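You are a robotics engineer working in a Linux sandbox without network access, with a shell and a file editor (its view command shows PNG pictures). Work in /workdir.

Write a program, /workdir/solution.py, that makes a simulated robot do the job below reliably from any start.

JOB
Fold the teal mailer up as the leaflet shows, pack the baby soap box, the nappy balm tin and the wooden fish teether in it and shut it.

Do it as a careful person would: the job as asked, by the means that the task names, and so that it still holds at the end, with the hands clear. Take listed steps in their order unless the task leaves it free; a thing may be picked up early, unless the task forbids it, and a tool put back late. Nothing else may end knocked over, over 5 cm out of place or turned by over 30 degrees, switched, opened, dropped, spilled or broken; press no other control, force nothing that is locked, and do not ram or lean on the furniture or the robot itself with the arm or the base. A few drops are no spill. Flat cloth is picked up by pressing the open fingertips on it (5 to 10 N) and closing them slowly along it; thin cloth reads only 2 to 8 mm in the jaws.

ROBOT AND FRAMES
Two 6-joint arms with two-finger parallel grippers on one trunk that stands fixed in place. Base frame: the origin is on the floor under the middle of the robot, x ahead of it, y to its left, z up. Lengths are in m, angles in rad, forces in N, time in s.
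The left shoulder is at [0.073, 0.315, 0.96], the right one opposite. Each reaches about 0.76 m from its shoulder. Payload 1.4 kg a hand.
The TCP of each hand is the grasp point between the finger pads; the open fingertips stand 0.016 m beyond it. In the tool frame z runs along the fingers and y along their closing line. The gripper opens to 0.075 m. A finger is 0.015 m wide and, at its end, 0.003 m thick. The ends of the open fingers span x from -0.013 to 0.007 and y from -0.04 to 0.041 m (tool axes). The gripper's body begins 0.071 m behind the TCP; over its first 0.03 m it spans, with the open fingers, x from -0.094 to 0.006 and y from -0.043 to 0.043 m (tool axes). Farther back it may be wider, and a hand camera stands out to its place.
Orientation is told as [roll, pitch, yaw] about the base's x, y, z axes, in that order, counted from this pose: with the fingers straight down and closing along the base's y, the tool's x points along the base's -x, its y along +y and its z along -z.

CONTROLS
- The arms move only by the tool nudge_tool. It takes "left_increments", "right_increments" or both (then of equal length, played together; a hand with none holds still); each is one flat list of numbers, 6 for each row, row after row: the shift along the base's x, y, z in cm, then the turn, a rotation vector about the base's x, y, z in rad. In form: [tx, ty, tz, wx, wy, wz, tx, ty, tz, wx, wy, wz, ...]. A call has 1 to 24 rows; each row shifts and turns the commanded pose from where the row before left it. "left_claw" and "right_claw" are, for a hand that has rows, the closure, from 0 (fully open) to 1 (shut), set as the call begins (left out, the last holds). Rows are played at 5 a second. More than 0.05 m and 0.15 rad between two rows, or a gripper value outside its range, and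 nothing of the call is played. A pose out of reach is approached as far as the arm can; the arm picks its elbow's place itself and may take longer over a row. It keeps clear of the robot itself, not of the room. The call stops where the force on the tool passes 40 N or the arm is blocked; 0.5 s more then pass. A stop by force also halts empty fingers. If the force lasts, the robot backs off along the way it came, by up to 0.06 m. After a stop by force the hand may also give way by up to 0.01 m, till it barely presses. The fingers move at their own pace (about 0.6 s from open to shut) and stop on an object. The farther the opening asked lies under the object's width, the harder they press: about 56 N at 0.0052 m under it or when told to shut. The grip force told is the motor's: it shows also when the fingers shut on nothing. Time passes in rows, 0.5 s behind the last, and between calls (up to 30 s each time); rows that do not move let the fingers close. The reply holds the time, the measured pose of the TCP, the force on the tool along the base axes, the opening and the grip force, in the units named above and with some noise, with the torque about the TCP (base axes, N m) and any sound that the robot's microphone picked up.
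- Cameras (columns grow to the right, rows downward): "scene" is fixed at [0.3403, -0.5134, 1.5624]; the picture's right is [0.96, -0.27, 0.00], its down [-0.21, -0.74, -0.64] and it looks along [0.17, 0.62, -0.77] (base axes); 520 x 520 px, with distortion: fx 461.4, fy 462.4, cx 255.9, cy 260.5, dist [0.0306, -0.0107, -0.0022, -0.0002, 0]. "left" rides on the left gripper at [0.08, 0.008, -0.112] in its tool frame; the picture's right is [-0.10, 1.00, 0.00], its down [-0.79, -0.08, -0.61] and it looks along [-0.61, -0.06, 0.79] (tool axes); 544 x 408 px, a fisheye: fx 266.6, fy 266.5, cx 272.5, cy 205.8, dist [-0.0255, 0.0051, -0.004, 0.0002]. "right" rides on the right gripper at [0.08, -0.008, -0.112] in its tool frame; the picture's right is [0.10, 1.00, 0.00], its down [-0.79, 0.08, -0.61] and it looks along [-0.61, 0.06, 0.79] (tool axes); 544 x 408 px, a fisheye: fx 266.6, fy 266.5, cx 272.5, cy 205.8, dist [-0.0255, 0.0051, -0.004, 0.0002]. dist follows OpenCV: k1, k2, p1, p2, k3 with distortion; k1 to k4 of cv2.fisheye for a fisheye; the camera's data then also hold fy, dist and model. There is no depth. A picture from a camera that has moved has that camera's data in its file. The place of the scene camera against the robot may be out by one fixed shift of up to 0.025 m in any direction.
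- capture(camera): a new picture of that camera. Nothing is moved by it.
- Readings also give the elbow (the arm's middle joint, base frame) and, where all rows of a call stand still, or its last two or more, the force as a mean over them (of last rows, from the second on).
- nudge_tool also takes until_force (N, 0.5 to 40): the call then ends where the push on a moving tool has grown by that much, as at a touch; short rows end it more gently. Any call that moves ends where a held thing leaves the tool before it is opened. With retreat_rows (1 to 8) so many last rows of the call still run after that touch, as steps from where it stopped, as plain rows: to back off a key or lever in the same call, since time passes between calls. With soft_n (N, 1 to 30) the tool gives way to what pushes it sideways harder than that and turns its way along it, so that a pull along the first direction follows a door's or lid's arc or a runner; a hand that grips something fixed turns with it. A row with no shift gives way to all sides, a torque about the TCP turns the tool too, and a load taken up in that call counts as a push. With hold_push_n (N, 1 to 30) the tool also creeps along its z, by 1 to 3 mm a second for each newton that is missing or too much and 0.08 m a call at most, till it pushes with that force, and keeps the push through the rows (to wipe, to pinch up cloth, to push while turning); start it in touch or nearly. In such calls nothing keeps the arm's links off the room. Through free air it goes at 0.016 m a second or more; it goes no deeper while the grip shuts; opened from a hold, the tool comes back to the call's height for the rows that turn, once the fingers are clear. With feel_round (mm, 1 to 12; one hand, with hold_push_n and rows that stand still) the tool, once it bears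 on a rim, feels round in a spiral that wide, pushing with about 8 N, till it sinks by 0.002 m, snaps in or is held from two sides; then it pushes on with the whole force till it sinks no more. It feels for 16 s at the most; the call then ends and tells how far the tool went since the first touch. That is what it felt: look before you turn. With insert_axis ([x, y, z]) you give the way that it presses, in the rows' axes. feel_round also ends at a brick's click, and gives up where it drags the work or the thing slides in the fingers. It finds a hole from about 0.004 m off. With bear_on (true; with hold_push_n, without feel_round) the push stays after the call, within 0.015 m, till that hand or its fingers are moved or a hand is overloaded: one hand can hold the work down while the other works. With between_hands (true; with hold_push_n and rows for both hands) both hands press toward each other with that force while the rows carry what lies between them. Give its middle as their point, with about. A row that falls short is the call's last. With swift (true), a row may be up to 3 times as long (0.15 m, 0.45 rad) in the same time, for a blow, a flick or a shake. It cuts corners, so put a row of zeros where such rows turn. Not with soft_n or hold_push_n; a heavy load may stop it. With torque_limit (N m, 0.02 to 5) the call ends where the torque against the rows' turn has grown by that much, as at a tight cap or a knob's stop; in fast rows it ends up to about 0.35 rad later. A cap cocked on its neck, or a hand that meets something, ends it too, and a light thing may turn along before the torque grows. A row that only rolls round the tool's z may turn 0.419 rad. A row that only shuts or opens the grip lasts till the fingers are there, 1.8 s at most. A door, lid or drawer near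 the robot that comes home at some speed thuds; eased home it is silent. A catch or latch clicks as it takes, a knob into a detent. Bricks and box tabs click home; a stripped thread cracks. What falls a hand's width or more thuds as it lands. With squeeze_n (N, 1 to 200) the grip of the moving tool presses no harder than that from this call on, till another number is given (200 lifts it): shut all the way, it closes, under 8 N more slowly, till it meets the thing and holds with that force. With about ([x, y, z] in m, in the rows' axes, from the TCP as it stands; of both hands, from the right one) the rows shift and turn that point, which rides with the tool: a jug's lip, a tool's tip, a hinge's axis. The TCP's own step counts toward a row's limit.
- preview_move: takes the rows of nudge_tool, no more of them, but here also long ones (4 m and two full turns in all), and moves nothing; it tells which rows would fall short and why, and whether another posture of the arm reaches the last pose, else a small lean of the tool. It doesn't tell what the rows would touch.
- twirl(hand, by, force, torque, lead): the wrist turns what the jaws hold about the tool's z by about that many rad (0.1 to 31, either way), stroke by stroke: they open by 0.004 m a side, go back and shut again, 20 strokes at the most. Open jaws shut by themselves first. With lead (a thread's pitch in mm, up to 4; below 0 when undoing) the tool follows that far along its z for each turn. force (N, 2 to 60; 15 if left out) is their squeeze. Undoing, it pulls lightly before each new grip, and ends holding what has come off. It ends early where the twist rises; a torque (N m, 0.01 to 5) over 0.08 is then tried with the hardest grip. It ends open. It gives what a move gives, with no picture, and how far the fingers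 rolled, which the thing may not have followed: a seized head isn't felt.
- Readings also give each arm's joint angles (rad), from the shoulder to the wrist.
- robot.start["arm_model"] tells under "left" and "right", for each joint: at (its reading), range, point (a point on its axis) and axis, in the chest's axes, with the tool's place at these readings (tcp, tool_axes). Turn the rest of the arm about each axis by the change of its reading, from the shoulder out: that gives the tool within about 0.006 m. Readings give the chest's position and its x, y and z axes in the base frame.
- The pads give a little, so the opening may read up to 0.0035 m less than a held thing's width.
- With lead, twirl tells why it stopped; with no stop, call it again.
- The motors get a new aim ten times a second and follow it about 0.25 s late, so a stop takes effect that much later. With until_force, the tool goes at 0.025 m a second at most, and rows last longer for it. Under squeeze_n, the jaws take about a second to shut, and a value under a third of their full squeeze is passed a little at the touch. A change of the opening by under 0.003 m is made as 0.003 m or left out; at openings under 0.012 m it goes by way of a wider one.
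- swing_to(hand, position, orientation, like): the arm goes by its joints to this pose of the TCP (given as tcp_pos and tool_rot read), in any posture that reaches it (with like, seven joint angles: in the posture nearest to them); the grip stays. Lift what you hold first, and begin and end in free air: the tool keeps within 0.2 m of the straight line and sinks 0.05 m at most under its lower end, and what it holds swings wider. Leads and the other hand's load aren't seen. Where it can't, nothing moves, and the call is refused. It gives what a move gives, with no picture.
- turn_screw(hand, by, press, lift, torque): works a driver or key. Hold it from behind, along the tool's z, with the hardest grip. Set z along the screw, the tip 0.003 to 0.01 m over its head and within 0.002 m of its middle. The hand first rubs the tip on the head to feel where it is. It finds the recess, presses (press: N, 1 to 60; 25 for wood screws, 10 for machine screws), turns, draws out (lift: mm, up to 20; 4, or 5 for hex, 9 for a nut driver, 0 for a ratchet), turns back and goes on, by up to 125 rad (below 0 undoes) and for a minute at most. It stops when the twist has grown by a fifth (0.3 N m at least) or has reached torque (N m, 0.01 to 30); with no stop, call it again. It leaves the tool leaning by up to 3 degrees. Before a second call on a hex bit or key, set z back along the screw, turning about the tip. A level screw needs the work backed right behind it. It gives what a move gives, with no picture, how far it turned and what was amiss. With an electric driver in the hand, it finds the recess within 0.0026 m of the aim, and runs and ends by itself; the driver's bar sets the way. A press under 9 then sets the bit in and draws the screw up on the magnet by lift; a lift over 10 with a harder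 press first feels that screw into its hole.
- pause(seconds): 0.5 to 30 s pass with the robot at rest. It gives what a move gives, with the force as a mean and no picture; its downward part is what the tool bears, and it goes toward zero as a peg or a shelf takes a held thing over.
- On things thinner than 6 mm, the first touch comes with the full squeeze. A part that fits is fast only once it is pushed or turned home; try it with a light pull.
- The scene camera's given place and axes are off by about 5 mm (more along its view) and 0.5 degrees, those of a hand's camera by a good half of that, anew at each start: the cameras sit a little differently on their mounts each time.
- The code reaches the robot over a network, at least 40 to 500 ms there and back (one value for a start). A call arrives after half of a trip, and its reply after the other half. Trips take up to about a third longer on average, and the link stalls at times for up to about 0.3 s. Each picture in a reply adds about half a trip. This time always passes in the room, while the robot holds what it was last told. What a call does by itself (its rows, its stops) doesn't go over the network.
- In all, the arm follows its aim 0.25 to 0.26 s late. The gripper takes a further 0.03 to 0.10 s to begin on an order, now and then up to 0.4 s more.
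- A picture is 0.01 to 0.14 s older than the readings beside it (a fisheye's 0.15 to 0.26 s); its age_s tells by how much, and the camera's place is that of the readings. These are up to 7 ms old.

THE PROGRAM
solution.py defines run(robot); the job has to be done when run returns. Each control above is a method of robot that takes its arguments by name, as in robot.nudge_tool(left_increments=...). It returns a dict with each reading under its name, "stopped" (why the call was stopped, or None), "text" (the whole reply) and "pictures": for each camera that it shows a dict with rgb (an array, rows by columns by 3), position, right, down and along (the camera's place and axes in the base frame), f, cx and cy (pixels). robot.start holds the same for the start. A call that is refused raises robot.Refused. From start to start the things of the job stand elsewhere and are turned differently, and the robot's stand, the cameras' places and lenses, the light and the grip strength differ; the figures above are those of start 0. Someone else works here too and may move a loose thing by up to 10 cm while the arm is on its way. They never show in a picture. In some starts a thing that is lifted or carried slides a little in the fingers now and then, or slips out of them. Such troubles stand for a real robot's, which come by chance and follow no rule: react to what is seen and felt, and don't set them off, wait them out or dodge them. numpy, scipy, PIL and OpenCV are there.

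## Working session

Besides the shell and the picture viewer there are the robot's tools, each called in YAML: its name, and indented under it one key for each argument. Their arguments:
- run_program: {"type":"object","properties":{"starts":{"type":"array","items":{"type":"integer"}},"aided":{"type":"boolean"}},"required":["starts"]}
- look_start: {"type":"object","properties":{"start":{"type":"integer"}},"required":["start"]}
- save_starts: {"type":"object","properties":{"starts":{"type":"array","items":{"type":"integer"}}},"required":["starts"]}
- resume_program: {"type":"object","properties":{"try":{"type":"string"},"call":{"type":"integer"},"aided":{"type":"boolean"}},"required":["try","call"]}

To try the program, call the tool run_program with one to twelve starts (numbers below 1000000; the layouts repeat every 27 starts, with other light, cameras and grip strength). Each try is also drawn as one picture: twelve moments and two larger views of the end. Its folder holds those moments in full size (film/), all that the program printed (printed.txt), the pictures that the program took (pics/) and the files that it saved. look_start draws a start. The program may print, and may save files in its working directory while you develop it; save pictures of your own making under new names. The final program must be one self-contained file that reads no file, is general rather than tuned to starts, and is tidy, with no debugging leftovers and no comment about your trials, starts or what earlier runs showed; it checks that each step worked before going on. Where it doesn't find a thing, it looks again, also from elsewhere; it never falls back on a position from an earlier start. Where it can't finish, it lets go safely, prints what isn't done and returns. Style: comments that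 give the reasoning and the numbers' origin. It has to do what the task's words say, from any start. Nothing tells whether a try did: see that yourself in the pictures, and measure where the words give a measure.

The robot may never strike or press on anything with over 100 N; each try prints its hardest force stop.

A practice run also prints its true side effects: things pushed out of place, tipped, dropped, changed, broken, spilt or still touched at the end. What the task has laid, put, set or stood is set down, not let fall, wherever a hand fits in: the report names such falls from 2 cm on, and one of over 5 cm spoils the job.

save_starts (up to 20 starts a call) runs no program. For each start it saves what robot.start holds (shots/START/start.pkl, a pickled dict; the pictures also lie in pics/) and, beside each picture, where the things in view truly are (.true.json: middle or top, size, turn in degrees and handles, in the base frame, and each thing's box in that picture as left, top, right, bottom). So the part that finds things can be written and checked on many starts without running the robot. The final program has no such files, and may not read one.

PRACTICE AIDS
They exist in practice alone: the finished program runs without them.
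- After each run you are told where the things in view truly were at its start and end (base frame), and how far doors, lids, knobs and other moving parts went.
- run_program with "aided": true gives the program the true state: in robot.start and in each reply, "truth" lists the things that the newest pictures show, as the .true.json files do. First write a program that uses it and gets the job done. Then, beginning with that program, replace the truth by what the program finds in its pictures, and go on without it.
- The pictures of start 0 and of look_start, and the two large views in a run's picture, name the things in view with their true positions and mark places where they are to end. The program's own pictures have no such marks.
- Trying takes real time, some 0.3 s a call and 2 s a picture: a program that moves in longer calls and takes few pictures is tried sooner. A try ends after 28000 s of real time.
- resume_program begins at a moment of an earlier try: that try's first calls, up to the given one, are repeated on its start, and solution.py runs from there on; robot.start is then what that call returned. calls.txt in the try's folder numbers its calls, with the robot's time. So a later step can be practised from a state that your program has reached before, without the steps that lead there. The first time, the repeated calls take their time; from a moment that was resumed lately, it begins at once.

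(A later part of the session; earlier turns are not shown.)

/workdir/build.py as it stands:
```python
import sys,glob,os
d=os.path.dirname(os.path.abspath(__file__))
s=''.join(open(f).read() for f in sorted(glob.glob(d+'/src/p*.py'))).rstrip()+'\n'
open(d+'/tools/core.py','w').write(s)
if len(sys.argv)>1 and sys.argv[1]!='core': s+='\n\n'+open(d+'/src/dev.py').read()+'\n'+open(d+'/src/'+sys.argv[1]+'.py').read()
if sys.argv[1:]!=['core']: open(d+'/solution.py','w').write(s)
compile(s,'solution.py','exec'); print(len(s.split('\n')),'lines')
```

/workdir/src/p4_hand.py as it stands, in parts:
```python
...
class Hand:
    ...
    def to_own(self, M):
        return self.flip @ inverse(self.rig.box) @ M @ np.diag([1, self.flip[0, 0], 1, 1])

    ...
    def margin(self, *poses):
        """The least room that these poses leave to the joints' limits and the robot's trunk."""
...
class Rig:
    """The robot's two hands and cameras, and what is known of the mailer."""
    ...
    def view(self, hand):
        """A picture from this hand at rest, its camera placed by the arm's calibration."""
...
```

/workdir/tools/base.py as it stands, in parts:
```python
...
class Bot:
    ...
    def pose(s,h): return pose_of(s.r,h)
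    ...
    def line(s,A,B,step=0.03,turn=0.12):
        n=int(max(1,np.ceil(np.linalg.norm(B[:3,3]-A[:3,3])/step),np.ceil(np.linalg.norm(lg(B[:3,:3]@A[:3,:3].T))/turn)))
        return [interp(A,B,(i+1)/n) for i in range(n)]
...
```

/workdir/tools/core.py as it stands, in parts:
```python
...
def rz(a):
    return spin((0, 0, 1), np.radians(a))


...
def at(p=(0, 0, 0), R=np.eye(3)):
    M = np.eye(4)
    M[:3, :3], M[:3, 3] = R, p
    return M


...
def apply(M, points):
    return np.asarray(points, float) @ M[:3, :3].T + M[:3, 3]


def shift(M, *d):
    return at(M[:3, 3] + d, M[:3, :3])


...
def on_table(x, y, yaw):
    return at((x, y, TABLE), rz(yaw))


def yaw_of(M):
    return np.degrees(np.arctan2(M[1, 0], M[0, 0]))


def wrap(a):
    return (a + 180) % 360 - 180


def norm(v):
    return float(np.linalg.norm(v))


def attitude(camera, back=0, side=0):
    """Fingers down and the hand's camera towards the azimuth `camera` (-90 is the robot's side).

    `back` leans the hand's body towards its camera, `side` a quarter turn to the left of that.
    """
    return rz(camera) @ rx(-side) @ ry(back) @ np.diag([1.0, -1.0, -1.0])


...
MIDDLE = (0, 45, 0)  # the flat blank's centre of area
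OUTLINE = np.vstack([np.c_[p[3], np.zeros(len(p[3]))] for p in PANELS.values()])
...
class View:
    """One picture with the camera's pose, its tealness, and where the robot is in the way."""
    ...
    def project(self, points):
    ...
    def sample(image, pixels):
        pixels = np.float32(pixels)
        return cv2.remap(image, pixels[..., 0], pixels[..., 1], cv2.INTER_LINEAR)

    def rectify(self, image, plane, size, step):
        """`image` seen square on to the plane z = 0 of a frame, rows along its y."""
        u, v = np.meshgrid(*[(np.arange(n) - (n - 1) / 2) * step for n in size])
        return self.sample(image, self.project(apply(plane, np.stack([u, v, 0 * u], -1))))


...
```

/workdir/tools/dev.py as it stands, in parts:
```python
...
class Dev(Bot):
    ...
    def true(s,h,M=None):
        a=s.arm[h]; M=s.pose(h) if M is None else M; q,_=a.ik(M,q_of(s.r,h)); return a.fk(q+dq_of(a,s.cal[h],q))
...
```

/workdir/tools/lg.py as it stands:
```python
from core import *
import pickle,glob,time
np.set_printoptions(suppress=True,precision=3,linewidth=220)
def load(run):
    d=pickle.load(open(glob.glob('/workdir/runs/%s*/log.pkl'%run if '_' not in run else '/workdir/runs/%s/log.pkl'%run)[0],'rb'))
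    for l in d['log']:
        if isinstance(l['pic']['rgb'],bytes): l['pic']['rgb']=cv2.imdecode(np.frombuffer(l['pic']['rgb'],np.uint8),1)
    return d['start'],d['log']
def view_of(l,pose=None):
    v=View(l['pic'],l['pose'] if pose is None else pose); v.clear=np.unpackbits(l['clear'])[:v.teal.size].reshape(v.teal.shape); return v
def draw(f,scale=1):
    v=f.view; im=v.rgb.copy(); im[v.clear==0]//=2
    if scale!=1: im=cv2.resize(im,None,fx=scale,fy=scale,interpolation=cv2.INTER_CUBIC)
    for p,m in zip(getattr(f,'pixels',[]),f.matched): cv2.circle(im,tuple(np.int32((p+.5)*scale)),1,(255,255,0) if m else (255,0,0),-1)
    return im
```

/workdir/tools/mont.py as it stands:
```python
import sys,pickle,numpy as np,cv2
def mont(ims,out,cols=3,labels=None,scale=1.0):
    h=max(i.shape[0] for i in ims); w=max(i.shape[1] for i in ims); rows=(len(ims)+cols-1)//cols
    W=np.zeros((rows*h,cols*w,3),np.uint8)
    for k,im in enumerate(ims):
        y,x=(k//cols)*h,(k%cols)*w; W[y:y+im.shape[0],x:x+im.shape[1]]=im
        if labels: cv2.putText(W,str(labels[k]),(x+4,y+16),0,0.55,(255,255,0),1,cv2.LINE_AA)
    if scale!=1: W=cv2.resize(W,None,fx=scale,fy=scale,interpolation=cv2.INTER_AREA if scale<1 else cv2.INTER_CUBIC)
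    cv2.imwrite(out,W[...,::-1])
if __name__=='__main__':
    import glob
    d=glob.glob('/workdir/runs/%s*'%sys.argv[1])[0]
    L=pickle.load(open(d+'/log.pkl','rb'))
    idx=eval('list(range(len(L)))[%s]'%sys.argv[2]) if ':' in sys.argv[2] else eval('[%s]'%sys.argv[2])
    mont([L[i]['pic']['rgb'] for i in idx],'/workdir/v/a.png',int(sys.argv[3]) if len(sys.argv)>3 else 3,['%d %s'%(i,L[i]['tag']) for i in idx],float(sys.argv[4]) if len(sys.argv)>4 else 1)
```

```bash
cd /workdir/tools && cat > l1.py <<'E'
from lg import *
import json
from mont import mont
ims=[]
for i in range(27):
    st=pickle.load(open('../shots/%d/start.pkl'%i,'rb')); T={}
    for c in ('scene','left','right'):
        x=json.load(open('../shots/%d/pics/000_%s.true.json'%(i,c)))
        for t in (x if isinstance(x,list) else x.get('things',x)): T[t['name']]=t
    if i==0: print([k for k in T if not k.startswith('teal mailer ')], T[[k for k in T if 'fish' in k][0]])
    m=T['teal mailer']; B=on_table(*(1000*np.array(m['centre'][:2])),m['yaw']); P=apply(B,OUTLINE)
    f=lambda n: ' '.join('%4.0f'%v for v in np.r_[1000*np.array(T[n]['centre'][:2]),T[n]['yaw']]) if n in T else '   ?'
    print('%2d'%i,'mid',*apply(B,MIDDLE)[:2].round().astype(int),'yaw %4.0f'%m['yaw'],'x %3.0f %3.0f'%(P[:,0].min(),P[:,0].max()),'|',f('baby soap box'),'|',f('nappy balm tin'),'|',f('wooden fish teether'),'| L',*(1000*np.array(st['left_tcp_pos'][:2])).astype(int),'R',*(1000*np.array(st['right_tcp_pos'][:2])).astype(int))
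    p=st['pictures']['scene']; v=View(p,at(1000*np.array(p['position']),np.c_[p['right'],p['down'],p['along']]))
    im=v.rectify(v.rgb,at((550,100,740),rz(90)),(320,200),5.0); im=np.ascontiguousarray(im[:,::-1])
    for y in (-400,0,400): cv2.line(im,(int(160-(y-100)/5),0),(int(160-(y-100)/5),199),(255,255,0),1)
    for x in (250,700): cv2.line(im,(0,int(100-(x-550)/5)),(319,int(100-(x-550)/5)),(255,255,0),1)
    ims.append(im)
mont(ims,'../v/a.png',6,list(range(27)))
E
python3 l1.py
```

```text
['teal mailer', 'baby soap box', 'nappy balm tin', 'wooden fish teether'] {'name': 'wooden fish teether', 'centre': [0.424, -0.245, 0.749], 'size': [0.088, 0.046, 0.018], 'yaw': 64.0, 'tilt': 0, 'foot_top_z': [0.74, 0.758], 'box': [99, 164, 151, 206]}
 0 mid 501 74 yaw  -74 x 318 737 |  396  491   87 |  540  346  -96 |  424 -245   64 | L 256 592 R 272 -32
 1 mid 453 -18 yaw -109 x 266 688 |  739  185 -154 |  506  282  142 |  500 -291  -83 | L 337 207 R 260 -80
 2 mid 519 -1 yaw  -78 x 342 754 |  482  403   49 |  683  265   96 |  640 -411  165 | L 362 214 R 361 -157
 3 mid 450 33 yaw  -33 x 210 649 |  639  298   55 |  313  283  126 |  446 -379  -23 | L 333 212 R 306 -132
 4 mid 433 12 yaw  -97 x 264 664 |  534  366 -170 |  571  229  136 |  424 -294  -43 | L 296 558 R 312 -118
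 5 mid 395 86 yaw  -97 x 226 626 |  483  306  -83 |  387  392  -67 |  468 -344  -24 | L 310 245 R 266 -61
 6 mid 468 -59 yaw -160 x 225 681 |  320  226   65 |  415  417   52 |  505 -428  -23 | L 307 130 R 315 -105
 7 mid 429 137 yaw  -84 x 262 660 |  432  416 -167 |  389  580   30 |  503 -342  -21 | L 281 277 R 274 18
 8 mid 415 111 yaw  -57 x 213 643 |  595  320   46 |  454  356   54 |  433 -254  122 | L 293 263 R 270 -42
 9 mid 378 2 yaw  -91 x 219 604 |  469  451   64 |  491  267  -99 |  286 -413  152 | L 297 150 R 325 -76
10 mid 446 -41 yaw -132 x 226 664 |  349  245  103 |  468  400 -142 |  498 -399 -164 | L 304 139 R 361 -158
11 mid 459 65 yaw  -51 x 244 681 |  437  555 -126 |  507  326    0 |  352 -330 -146 | L 306 246 R 270 -39
12 mid 493 12 yaw  -90 x 335 718 |  377  478  -84 |  454  332  109 |  579 -407   -8 | L 353 177 R 325 -78
13 mid 414 51 yaw  -56 x 211 642 |  519  360   94 |  491  491  -19 |  653 -179  -90 | L 314 239 R 376 -447
14 mid 383 147 yaw  -74 x 200 619 |  669  310  169 |  496  458 -103 |  393 -237   96 | L 194 522 R 272 9
15 mid 442 86 yaw -104 x 262 677 |  689  457  110 |  530  390 -118 |  469 -148  128 | L 197 519 R 273 -13
16 mid 495 -93 yaw  -77 x 316 730 |  480  350  101 |  566  630   25 |  420 -402  -60 | L 306 552 R 274 -440
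17 mid 443 -21 yaw  -81 x 271 677 |  524  458   61 |  635  154  -74 |  390 -363 -100 | L 292 159 R 323 -83
18 mid 519 46 yaw   81 x 285 691 |  508  395 -120 |  363  484  -72 |  442 -382   17 | L 323 224 R 271 -28
19 mid 524 14 yaw -105 x 343 760 |  497  361  148 |  611  461  -26 |  422 -323 -154 | L 306 249 R 325 -79
20 mid 406 6 yaw  -80 x 233 640 |  274  336  -69 |  468  422  124 |  376 -381  -44 | L 285 172 R 359 -475
21 mid 512 34 yaw  -93 x 349 740 |  678  281   83 |  575  341 -167 |  507 -328 -121 | L 297 557 R 262 -79
22 mid 503 89 yaw   55 x 277 709 |  569  444 -104 |  513  359 -179 |  523 -408 -141 | L 328 217 R 262 -74
23 mid 397 -23 yaw -104 x 217 632 |  509  278  -64 |  368  341  171 |  450 -349  112 | L 282 180 R 327 -70
24 mid 428 234 yaw  -87 x 265 656 |  449  535   95 |  561  445  124 |  454 -118 -102 | L 253 303 R 273 4
25 mid 410 77 yaw -116 x 217 644 |  564  336  116 |  528  475 -140 |  436 -263  143 | L 333 296 R 273 -7
26 mid 491 -120 yaw  139 x 286 723 |  484  229 -114 |  578  209  -11 |  479 -567  -28 | L 279 437 R 380 -256
```

View /workdir/v/a.png

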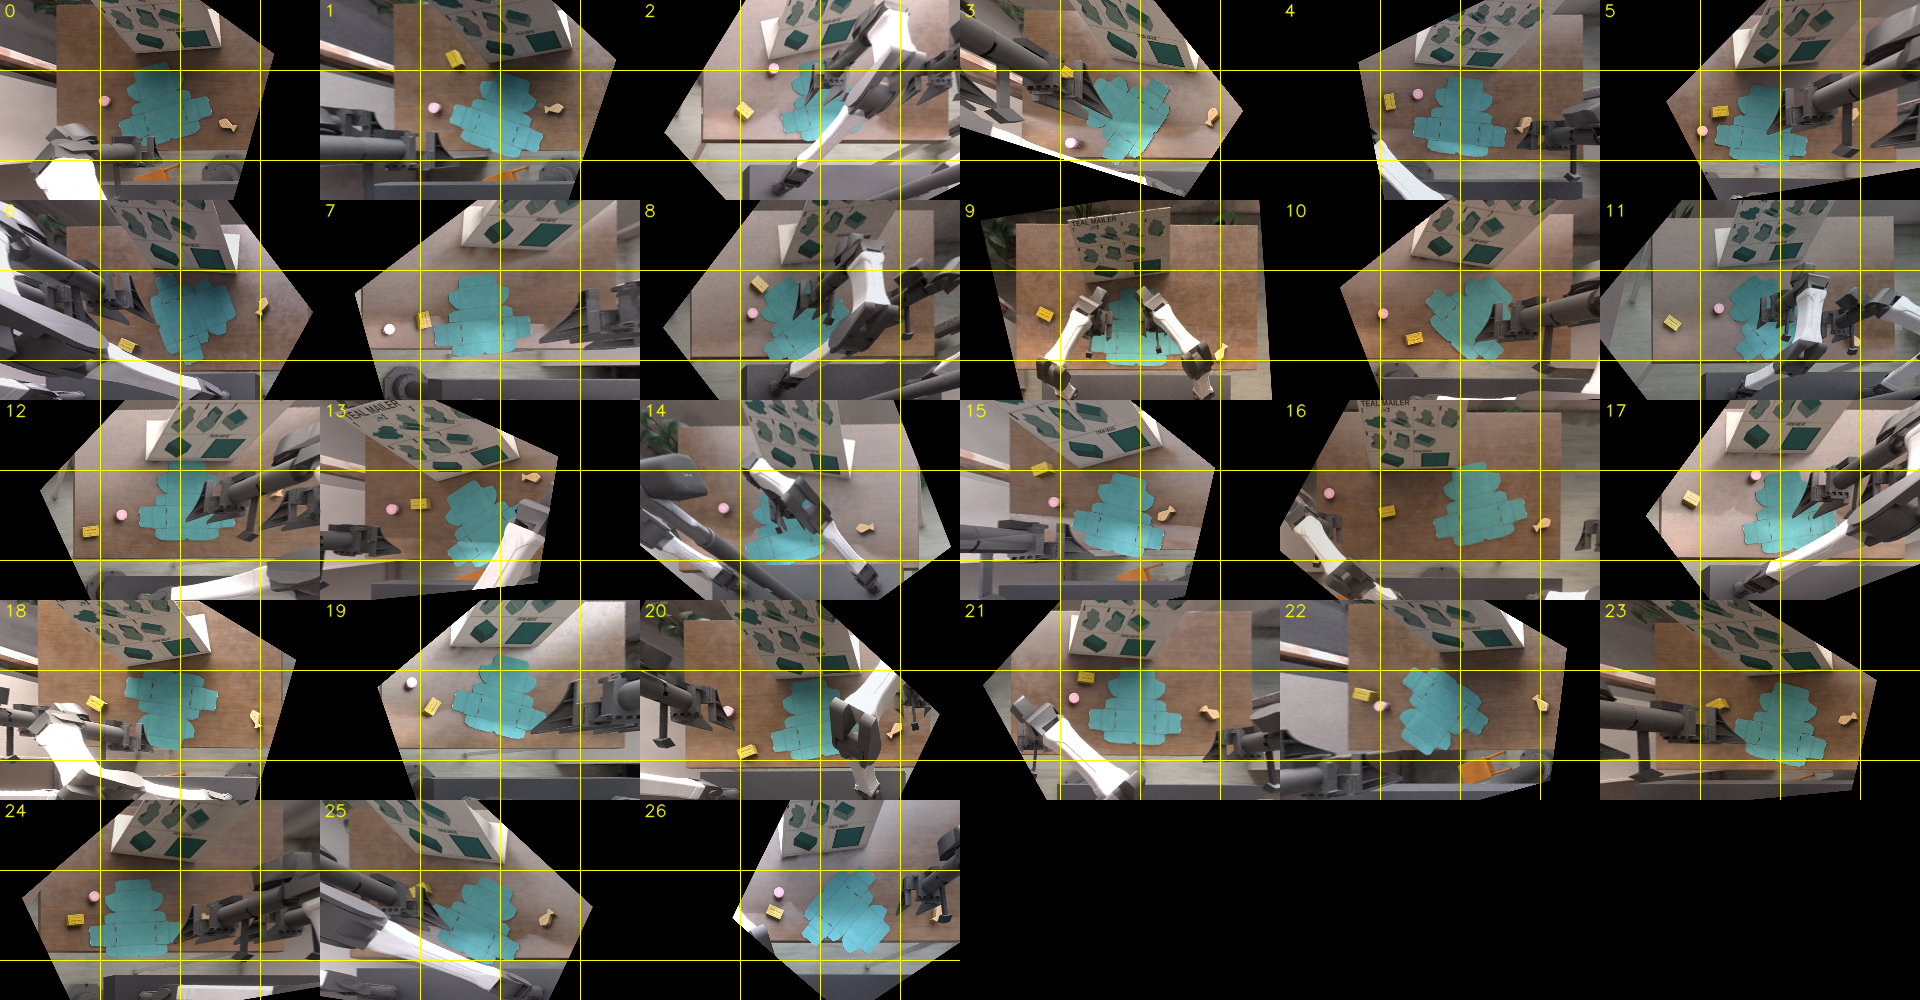

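```bash
cd /workdir/tools && cat > l2.py <<'E'
from lg import *
import json
class Rb: pass
for i in range(27):
    st=pickle.load(open('../shots/%d/start.pkl'%i,'rb')); T={}; rb=Rb(); rb.start=st; g=Rig(rb)
    for c in ('scene','left','right'):
        x=json.load(open('../shots/%d/pics/000_%s.true.json'%(i,c)))
        for t in (x if isinstance(x,list) else x.get('things',x)): T[t['name']]=t
    for n,h in (('baby soap box',g.left),('nappy balm tin',g.left),('wooden fish teether',g.right)):
        t=T[n]; M=on_table(*(1000*np.array(t['centre'][:2])),t['yaw']); O=h.to_own(M); p=O[:3,3]+[0,0,5]; a=yaw_of(O)
        def best(leans,mis,off):
            return max((min(h.margin(G,shift(G,0,0,40)),.3),b,l) for b in (range(0,360,15) if 'tin' in n else [a+k+m for k in (0,180) for m in mis]) for l in leans for o in off for G in [at(p+rz(b)@[o,0,0],attitude(b,l))])
        r=[best([28],[0],[0]),best([-30,-15,0,15,28,45],[0],[0]),best([-30,0,28,45],[-15,0,15],[0]),best([-30,0,28,45],[-15,0,15],[0,-20,20])]
        if r[0][0]<.1: print(i,n,np.round(M[:2,3]),t['yaw'],[tuple(np.round(x,2).tolist()) for x in r])
E
python3 l2.py; cat > l3.py <<'E'
from lg import *
from mont import mont
ims=[];lab=[]
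for s in (0,3,13,19):
    st,log=load('085_start%d'%s); L=[l for l in log if 'pose' in l]; it=L[-1]['items']
    for k,cam in (('soap','left'),('balm','left'),('fish','right')):
        c=[l for l in L if l['cam']==cam]; sel=c[:1]+[l for l in c if l['r'][cam+'_opening']>.05 and norm(l['place'][:2,3]-it[k][:2])<30]
        for l in (sel+[sel[-1]]*2)[:3]:
            v=view_of(l); im=v.rectify(v.rgb,at((*it[k][:2],758.5),rz(it[k][3])),(200,160),.8); ims.append(im); lab.append('%d %s'%(s,k))
mont(ims,'../v/a.png',9,lab)
E
python3 l3.py
```

```text
1 baby soap box [739. 185.] -154.0 [(-0.75, -116.0, 28.0), (-0.28, -116.0, 45.0), (-0.12, -101.0, 45.0), (0.02, -101.0, 45.0)]
2 nappy balm tin [683. 265.] 96.0 [(-0.11, 270.0, 28.0), (0.3, 300.0, 45.0), (0.3, 300.0, 45.0), (0.3, 300.0, 45.0)]
3 baby soap box [639. 298.] 55.0 [(-0.04, 215.0, 28.0), (0.26, 215.0, 45.0), (0.3, 230.0, 45.0), (0.3, 230.0, 45.0)]
9 wooden fish teether [ 286. -413.] 152.0 [(-0.14, -118.0, 28.0), (0.3, -118.0, -15.0), (0.3, -103.0, -30.0), (0.3, -103.0, 0.0)]
13 wooden fish teether [ 653. -179.] -90.0 [(-0.51, 0.0, 28.0), (-0.47, 0.0, 45.0), (-0.11, 165.0, -30.0), (-0.09, 165.0, -30.0)]
14 baby soap box [669. 310.] 169.0 [(-0.0, -79.0, 28.0), (0.3, -79.0, 45.0), (0.3, -64.0, 45.0), (0.3, -64.0, 45.0)]
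15 baby soap box [689. 457.] 110.0 [(-0.91, -20.0, 28.0), (-0.91, 160.0, -15.0), (-0.58, -35.0, 45.0), (-0.56, -35.0, 45.0)]
16 nappy balm tin [566. 630.] 25.0 [(0.05, 240.0, 28.0), (0.3, 270.0, 45.0), (0.3, 270.0, 45.0), (0.3, 270.0, 45.0)]
21 baby soap box [678. 281.] 83.0 [(-0.68, 187.0, 28.0), (-0.68, 187.0, 28.0), (-0.36, 202.0, 45.0), (-0.35, 202.0, 45.0)]
```

View /workdir/v/a.png

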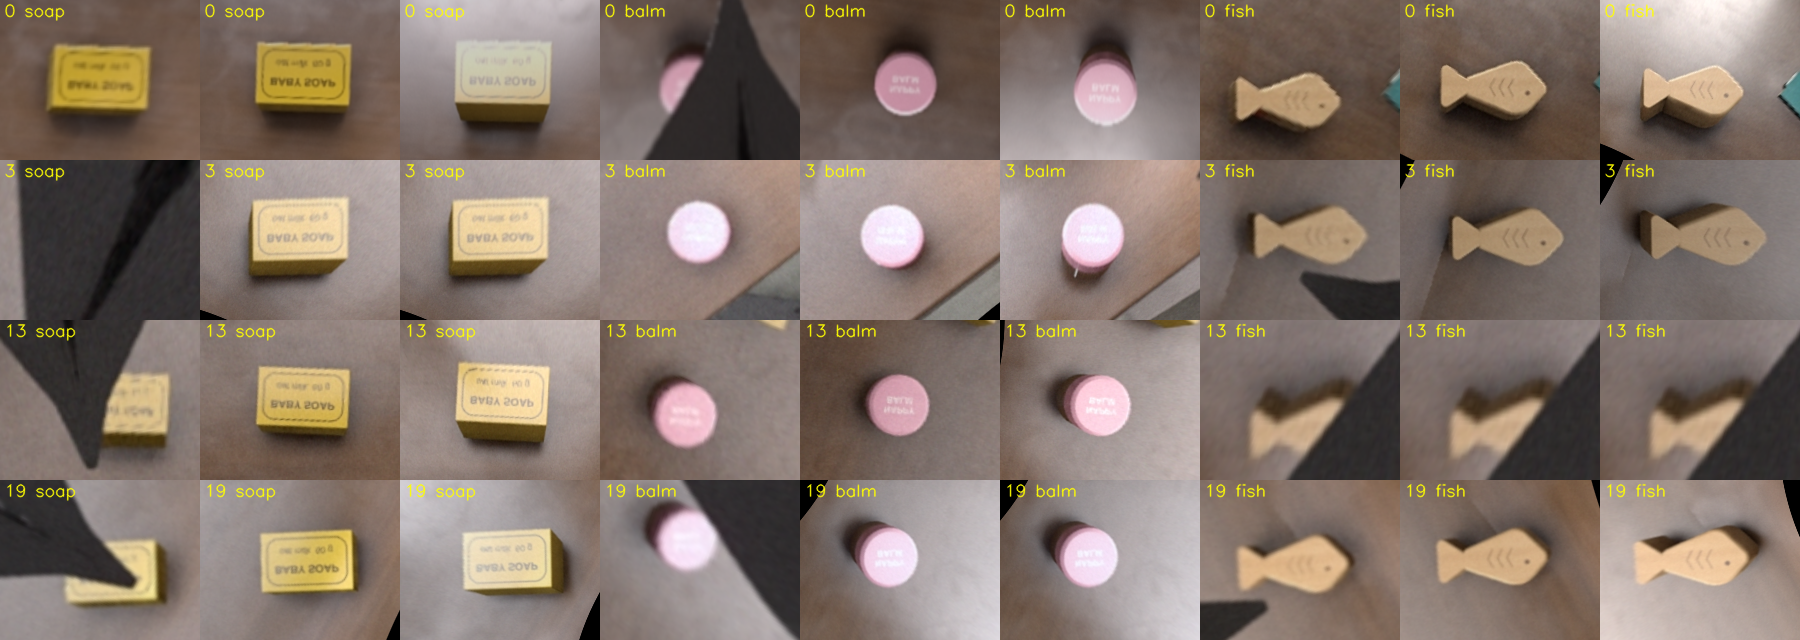

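```bash
cd /workdir/tools && cat > l4.py <<'E'
from lg import *
from mont import mont
D=pickle.load(open('../v/c7.pkl','rb')); ims=[]
for s in (0,3,19):
    st,log=load('085_start%d'%s); L=[l for l in log if 'pose' in l and l['cam']=='right']; it=L[-1]['items']['fish']
    l=L[-2]; v=view_of(l,D[s,'right'][-2]['C']); im=v.rectify(v.rgb,at((*it[:2],758),rz(it[3])),(601,401),.2).copy()
    P=np.array([(44,0),(37,13),(22,22.5),(11,22),(-28,7),(-44,17)]); P=np.vstack([P,P[:0:-1]*[1,-1]])
    cv2.polylines(im,[np.int32(P*5+[300,200])],True,(0,0,255),1)
    for x in range(-50,51,10): cv2.line(im,(300+5*x,0),(300+5*x,12),(255,255,0),1)
    ims.append(im)
mont(ims,'../v/a.png',3)
E
python3 l4.py
```

```text
(no output)
```

View /workdir/v/a.png

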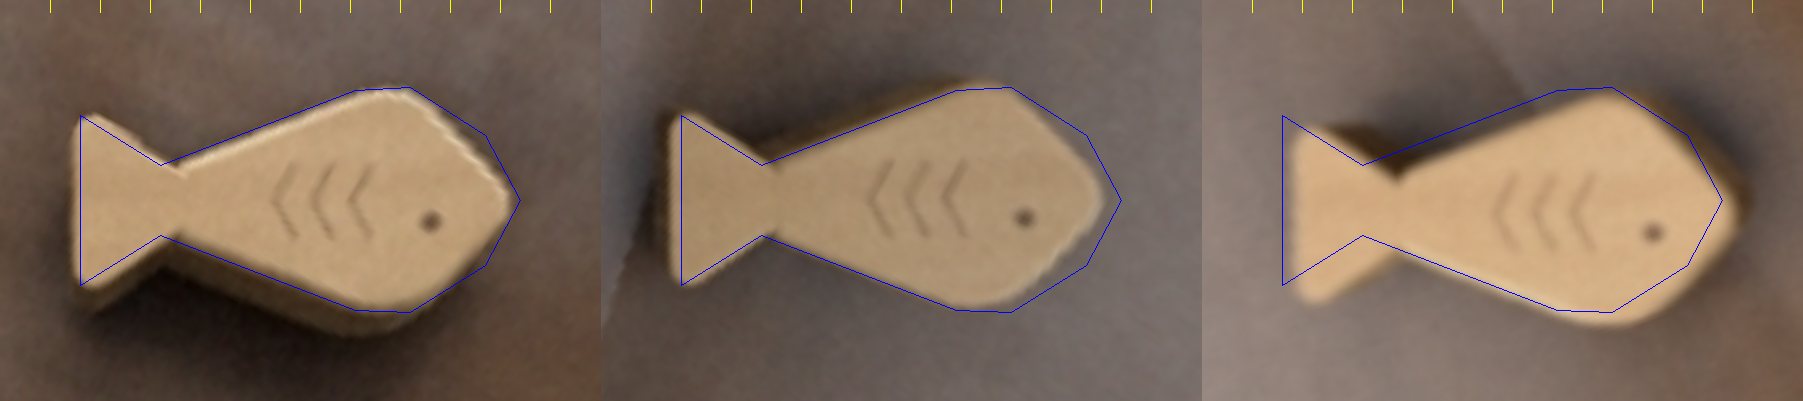

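```bash
cd /workdir && cat > src/p3b_things.py <<'E'
class Thing:
    """A thing to pack: its outline about its middle, long side along x, and where it lies."""

    HEIGHT = 18.5

    def __init__(self, name, half, tint, width, slot):
        self.name, self.width, self.slot = name, width, slot
        self.outline = np.array(half + [(x, -y) for x, y in half[::-1]], float)
        self.tint = np.array(tint, np.float32)  # how it stands out from wood, in Lab
        self.round = len(half) > 10
        self.pose, self.packed = None, False

    def stencils(self, yaw, drop, step):
        """Its edges by doubled direction, and its face against a ring round it.

        `drop` is how far its foot seems shifted from its top, which shows one side wall.
        """
        half = int(62 / step)
        corners = self.outline @ rz(yaw)[:2, :2].T
        edges = np.zeros((2 * half + 1,) * 2 + (2,), np.float32)
        for a, b in zip(corners, np.roll(corners, -1, 0)):
            out = np.array([b[1] - a[1], a[0] - b[0]]) / norm(b - a)
            line = a + (b - a) * np.linspace(0, 1, int(2 * norm(b - a) / step) + 2)[:, None]
            doubled = np.array([out[0] ** 2 - out[1] ** 2, 2 * out[0] * out[1]])
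            walled = out @ drop > 3
            for moved, weight in ((drop, 0.4 * walled), (0, 1 - 0.3 * walled)):
                x, y = np.int32(np.round((line + moved) / step + half)).clip(0, 2 * half).T
                np.add.at(edges, (y, x), doubled * weight * norm(b - a) / len(line))
        face = np.zeros(edges.shape[:2], np.uint8)
        cv2.fillPoly(face, [np.int32((corners / step + half) * 16)], 1, shift=4)
        ring = cv2.dilate(face, np.ones((2 * int(14 / step) + 1,) * 2, np.uint8)) - face
        return edges / np.linalg.norm(edges, axis=2).sum(), face / face.sum(), ring / ring.sum()

    def match(self, view, centre, radius, step, yaws):
        """The best score, up to 1.5, and pose for its top face within `radius` of `centre`."""
        n = 2 * (int(radius / step) + int(62 / step)) + 1
        rgb, teal, clear = (view.rectify(image, at(centre), (n, n), step)
                            for image in (view.rgb, view.teal, view.clear))
        lab = np.float32(cv2.cvtColor(rgb, cv2.COLOR_RGB2LAB))
        soft = cv2.GaussianBlur(lab * np.float32([0.5, 1.5, 1.5]), (0, 0), 0.8)
        gy, gx = np.gradient(soft, axis=(0, 1))
        xx, xy, yy = [(a * b).sum(-1) * (clear > 0) for a, b in ((gx, gx), (gx, gy), (gy, gy))]
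        grain = np.dstack([xx - yy, 2 * xy]) / (xx + yy + 6 * step)[..., None]
        tint = lab @ self.tint
        bare = (teal < 0.1) & (clear > 0)
        tint = np.where(bare, tint, np.median(tint[bare]) if bare.any() else 0)
        tint = np.float32(tint - 20 * (teal > 0.1) * (radius < 60))
        eye = view.pose[:3, 3] - centre
        drop = eye[:2] * self.HEIGHT / (eye[2] + self.HEIGHT)
        best = (-np.inf, None)
        for yaw in yaws[:1] if self.round else yaws:
            edges, face, ring = self.stencils(yaw, drop, step)
            stands_out = cv2.matchTemplate(tint, np.float32(face - ring), cv2.TM_CCORR)
            scores = cv2.matchTemplate(np.float32(grain), edges, cv2.TM_CCORR)
            _, score, _, corner = cv2.minMaxLoc(scores + 0.5 * np.tanh(stands_out / 8))
            if score > best[0]:
                offset = (np.array(corner) - int(radius / step)) * step
                best = score, at((*(centre[:2] + offset), centre[2] - self.HEIGHT), rz(yaw))
        return best

    def seek(self, view, near, radius):
        """Its score and pose, sought on the level of the point `near`: roughly, then finely."""
        top = np.array([0, 0, self.HEIGHT])
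        _, rough = self.match(view, near + top, radius, 3.0, np.arange(0, 360, 8))
        return self.match(view, rough[:3, 3] + top, 14, 1.0, yaw_of(rough) + np.arange(-8, 9, 2))


def things_to_pack():
    """Soap and fish lie crosswise at the mailer's ends, and the tin goes between them last."""
    disc = [(25 * np.cos(a), 25 * np.sin(a)) for a in np.radians(np.arange(7.5, 180, 15))]
    fish = [(44, 2), (25, 21), (20, 23), (14, 22), (-22.5, 6), (-40, 17.5), (-44, 15)]
    return [Thing('baby soap box', [(37.5, 24), (-37.5, 24)], (0, -0.3, 0.7), 48, 42),
            Thing('wooden fish teether', fish, (0.08, -0.3, 0.8), 38, 42),
            Thing('nappy balm tin', disc, (0.05, 0.8, -0.5), 48, 0)]


E
python3 build.py core; cd tools; cat > l5.py <<'E'
from lg import *
D=pickle.load(open('../v/c7.pkl','rb')); T=things_to_pack(); R=[]
for s in (0,3,13,19):
    st,log=load('085_start%d'%s); it=log[-1]['items']
    for cam in ('left','right'):
        L=[l for l in log if 'pose' in l and l['cam']==cam]
        for k,(l,o) in enumerate(zip(L,D[s,cam])):
            if not(k in (0,1,2,3,10,15) or k>16): continue
            v=view_of(l,o['C'] if o['m']>.8*o['n'] else None)
            for t in T:
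                x=it[t.name.split()[1]]; P=apply(at((*x[:2],758),rz(x[3])),np.c_[t.outline,0*t.outline[:,0]]); vis=(v.sample(v.clear,v.project(P)[None])>0).mean()
                t0=time.time(); sc,M=t.seek(v,np.array([480,330 if cam=='left' else -330,740.]),330); e=norm(M[:2,3]-x[:2]); dy=wrap(yaw_of(M)-x[3]); dy=0 if t.round else wrap(2*dy)/2 if 'soap' in t.name else dy
                R.append((t.name,vis,sc,e,dy,norm(v.pose[:3,3]-x[:3]),s,cam,k,time.time()-t0))
for t in T:
    r=[x for x in R if x[0]==t.name]; good=[x for x in r if x[3]<20]; bad=[x for x in r if x[3]>=20]
    print(t.name,'t',np.mean([x[-1] for x in r]).round(2)); print('  good',' '.join('%.2f/%.0f/%.0f/%.0f'%x[2:6] for x in sorted(good,key=lambda x:x[2])))
    print('  bad',' '.join('%.2f(%d%s%d)'%(x[2],x[6],x[7][0],x[8]) for x in sorted(bad,key=lambda x:-x[2])[:10])); print('  missed',[(x[6],x[7][0],x[8],round(x[5])) for x in bad if x[1]>.9 and (x[7]=='right')==('fish' in t.name)])
E
time python3 l5.py
```

```text
786 lines
baby soap box t 0.6
  good 0.62/9/-2/427 0.65/2/2/249 0.73/17/-90/442 0.74/4/1/446 1.09/4/-1/193 1.16/4/1/539 1.17/7/1/392 1.23/2/0/258 1.26/5/1/197 1.30/1/0/191 1.31/3/0/329 1.31/3/1/511 1.31/3/0/198 1.33/3/0/406 1.33/2/0/483 1.33/3/0/493 1.35/2/0/316 1.35/3/0/305 1.36/2/0/403 1.38/5/-1/399 1.41/2/0/257 1.41/6/-1/264 1.41/2/0/266
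  bad 0.94(3r15) 0.94(13r15) 0.92(19r15) 0.87(0l15) 0.76(0r15) 0.74(19r3) 0.72(19r2) 0.71(19r1) 0.71(0l3) 0.71(0l10)
  missed [(3, 'l', 19, 439)]
wooden fish teether t 0.62
  good 0.63/1/0/555 0.75/4/-1/443 0.86/1/0/181 1.04/3/0/270 1.09/4/0/421 1.13/1/-2/375 1.13/2/-2/163 1.21/1/0/193 1.21/1/0/167 1.23/3/-1/187 1.27/2/-1/462 1.27/3/-2/192 1.28/2/-1/394 1.28/3/0/428 1.31/3/0/409 1.31/4/0/396 1.33/1/0/256 1.33/3/-1/255 1.33/1/0/349 1.33/2/0/256 1.34/4/0/259 1.34/1/0/403
  bad 0.89(13l2) 0.88(19l1) 0.87(19l2) 0.86(0l0) 0.86(0l17) 0.86(13l20) 0.86(19l17) 0.84(0l1) 0.84(13l17) 0.84(13l15)
  missed []
nappy balm tin t 0.04
  good 0.35/2/0/348 0.42/2/0/131 0.59/2/0/272 0.73/2/0/298 0.77/3/0/141 0.86/4/0/334 0.95/3/0/237 1.09/3/0/318 1.22/11/0/190 1.22/4/0/598 1.23/1/0/194 1.23/3/0/493 1.23/5/0/509 1.25/5/0/527 1.25/2/0/385 1.26/2/0/478 1.27/4/0/311 1.28/3/0/550 1.29/4/0/259 1.31/2/0/190 1.31/4/0/386 1.32/2/0/194 1.32/4/0/266 1.33/3/0/373 1.34/1/0/257 1.35/4/0/441 1.35/3/0/279 1.36/4/0/212
  bad 0.70(19l3) 0.45(19l10) 0.43(0l0) 0.40(0l17) 0.40(19r1) 0.40(0r15) 0.36(19r17) 0.36(19r0) 0.35(0r0) 0.34(3r18)
  missed []
real	1m28.506s
user	1m27.203s
sys	0m0.489s
```

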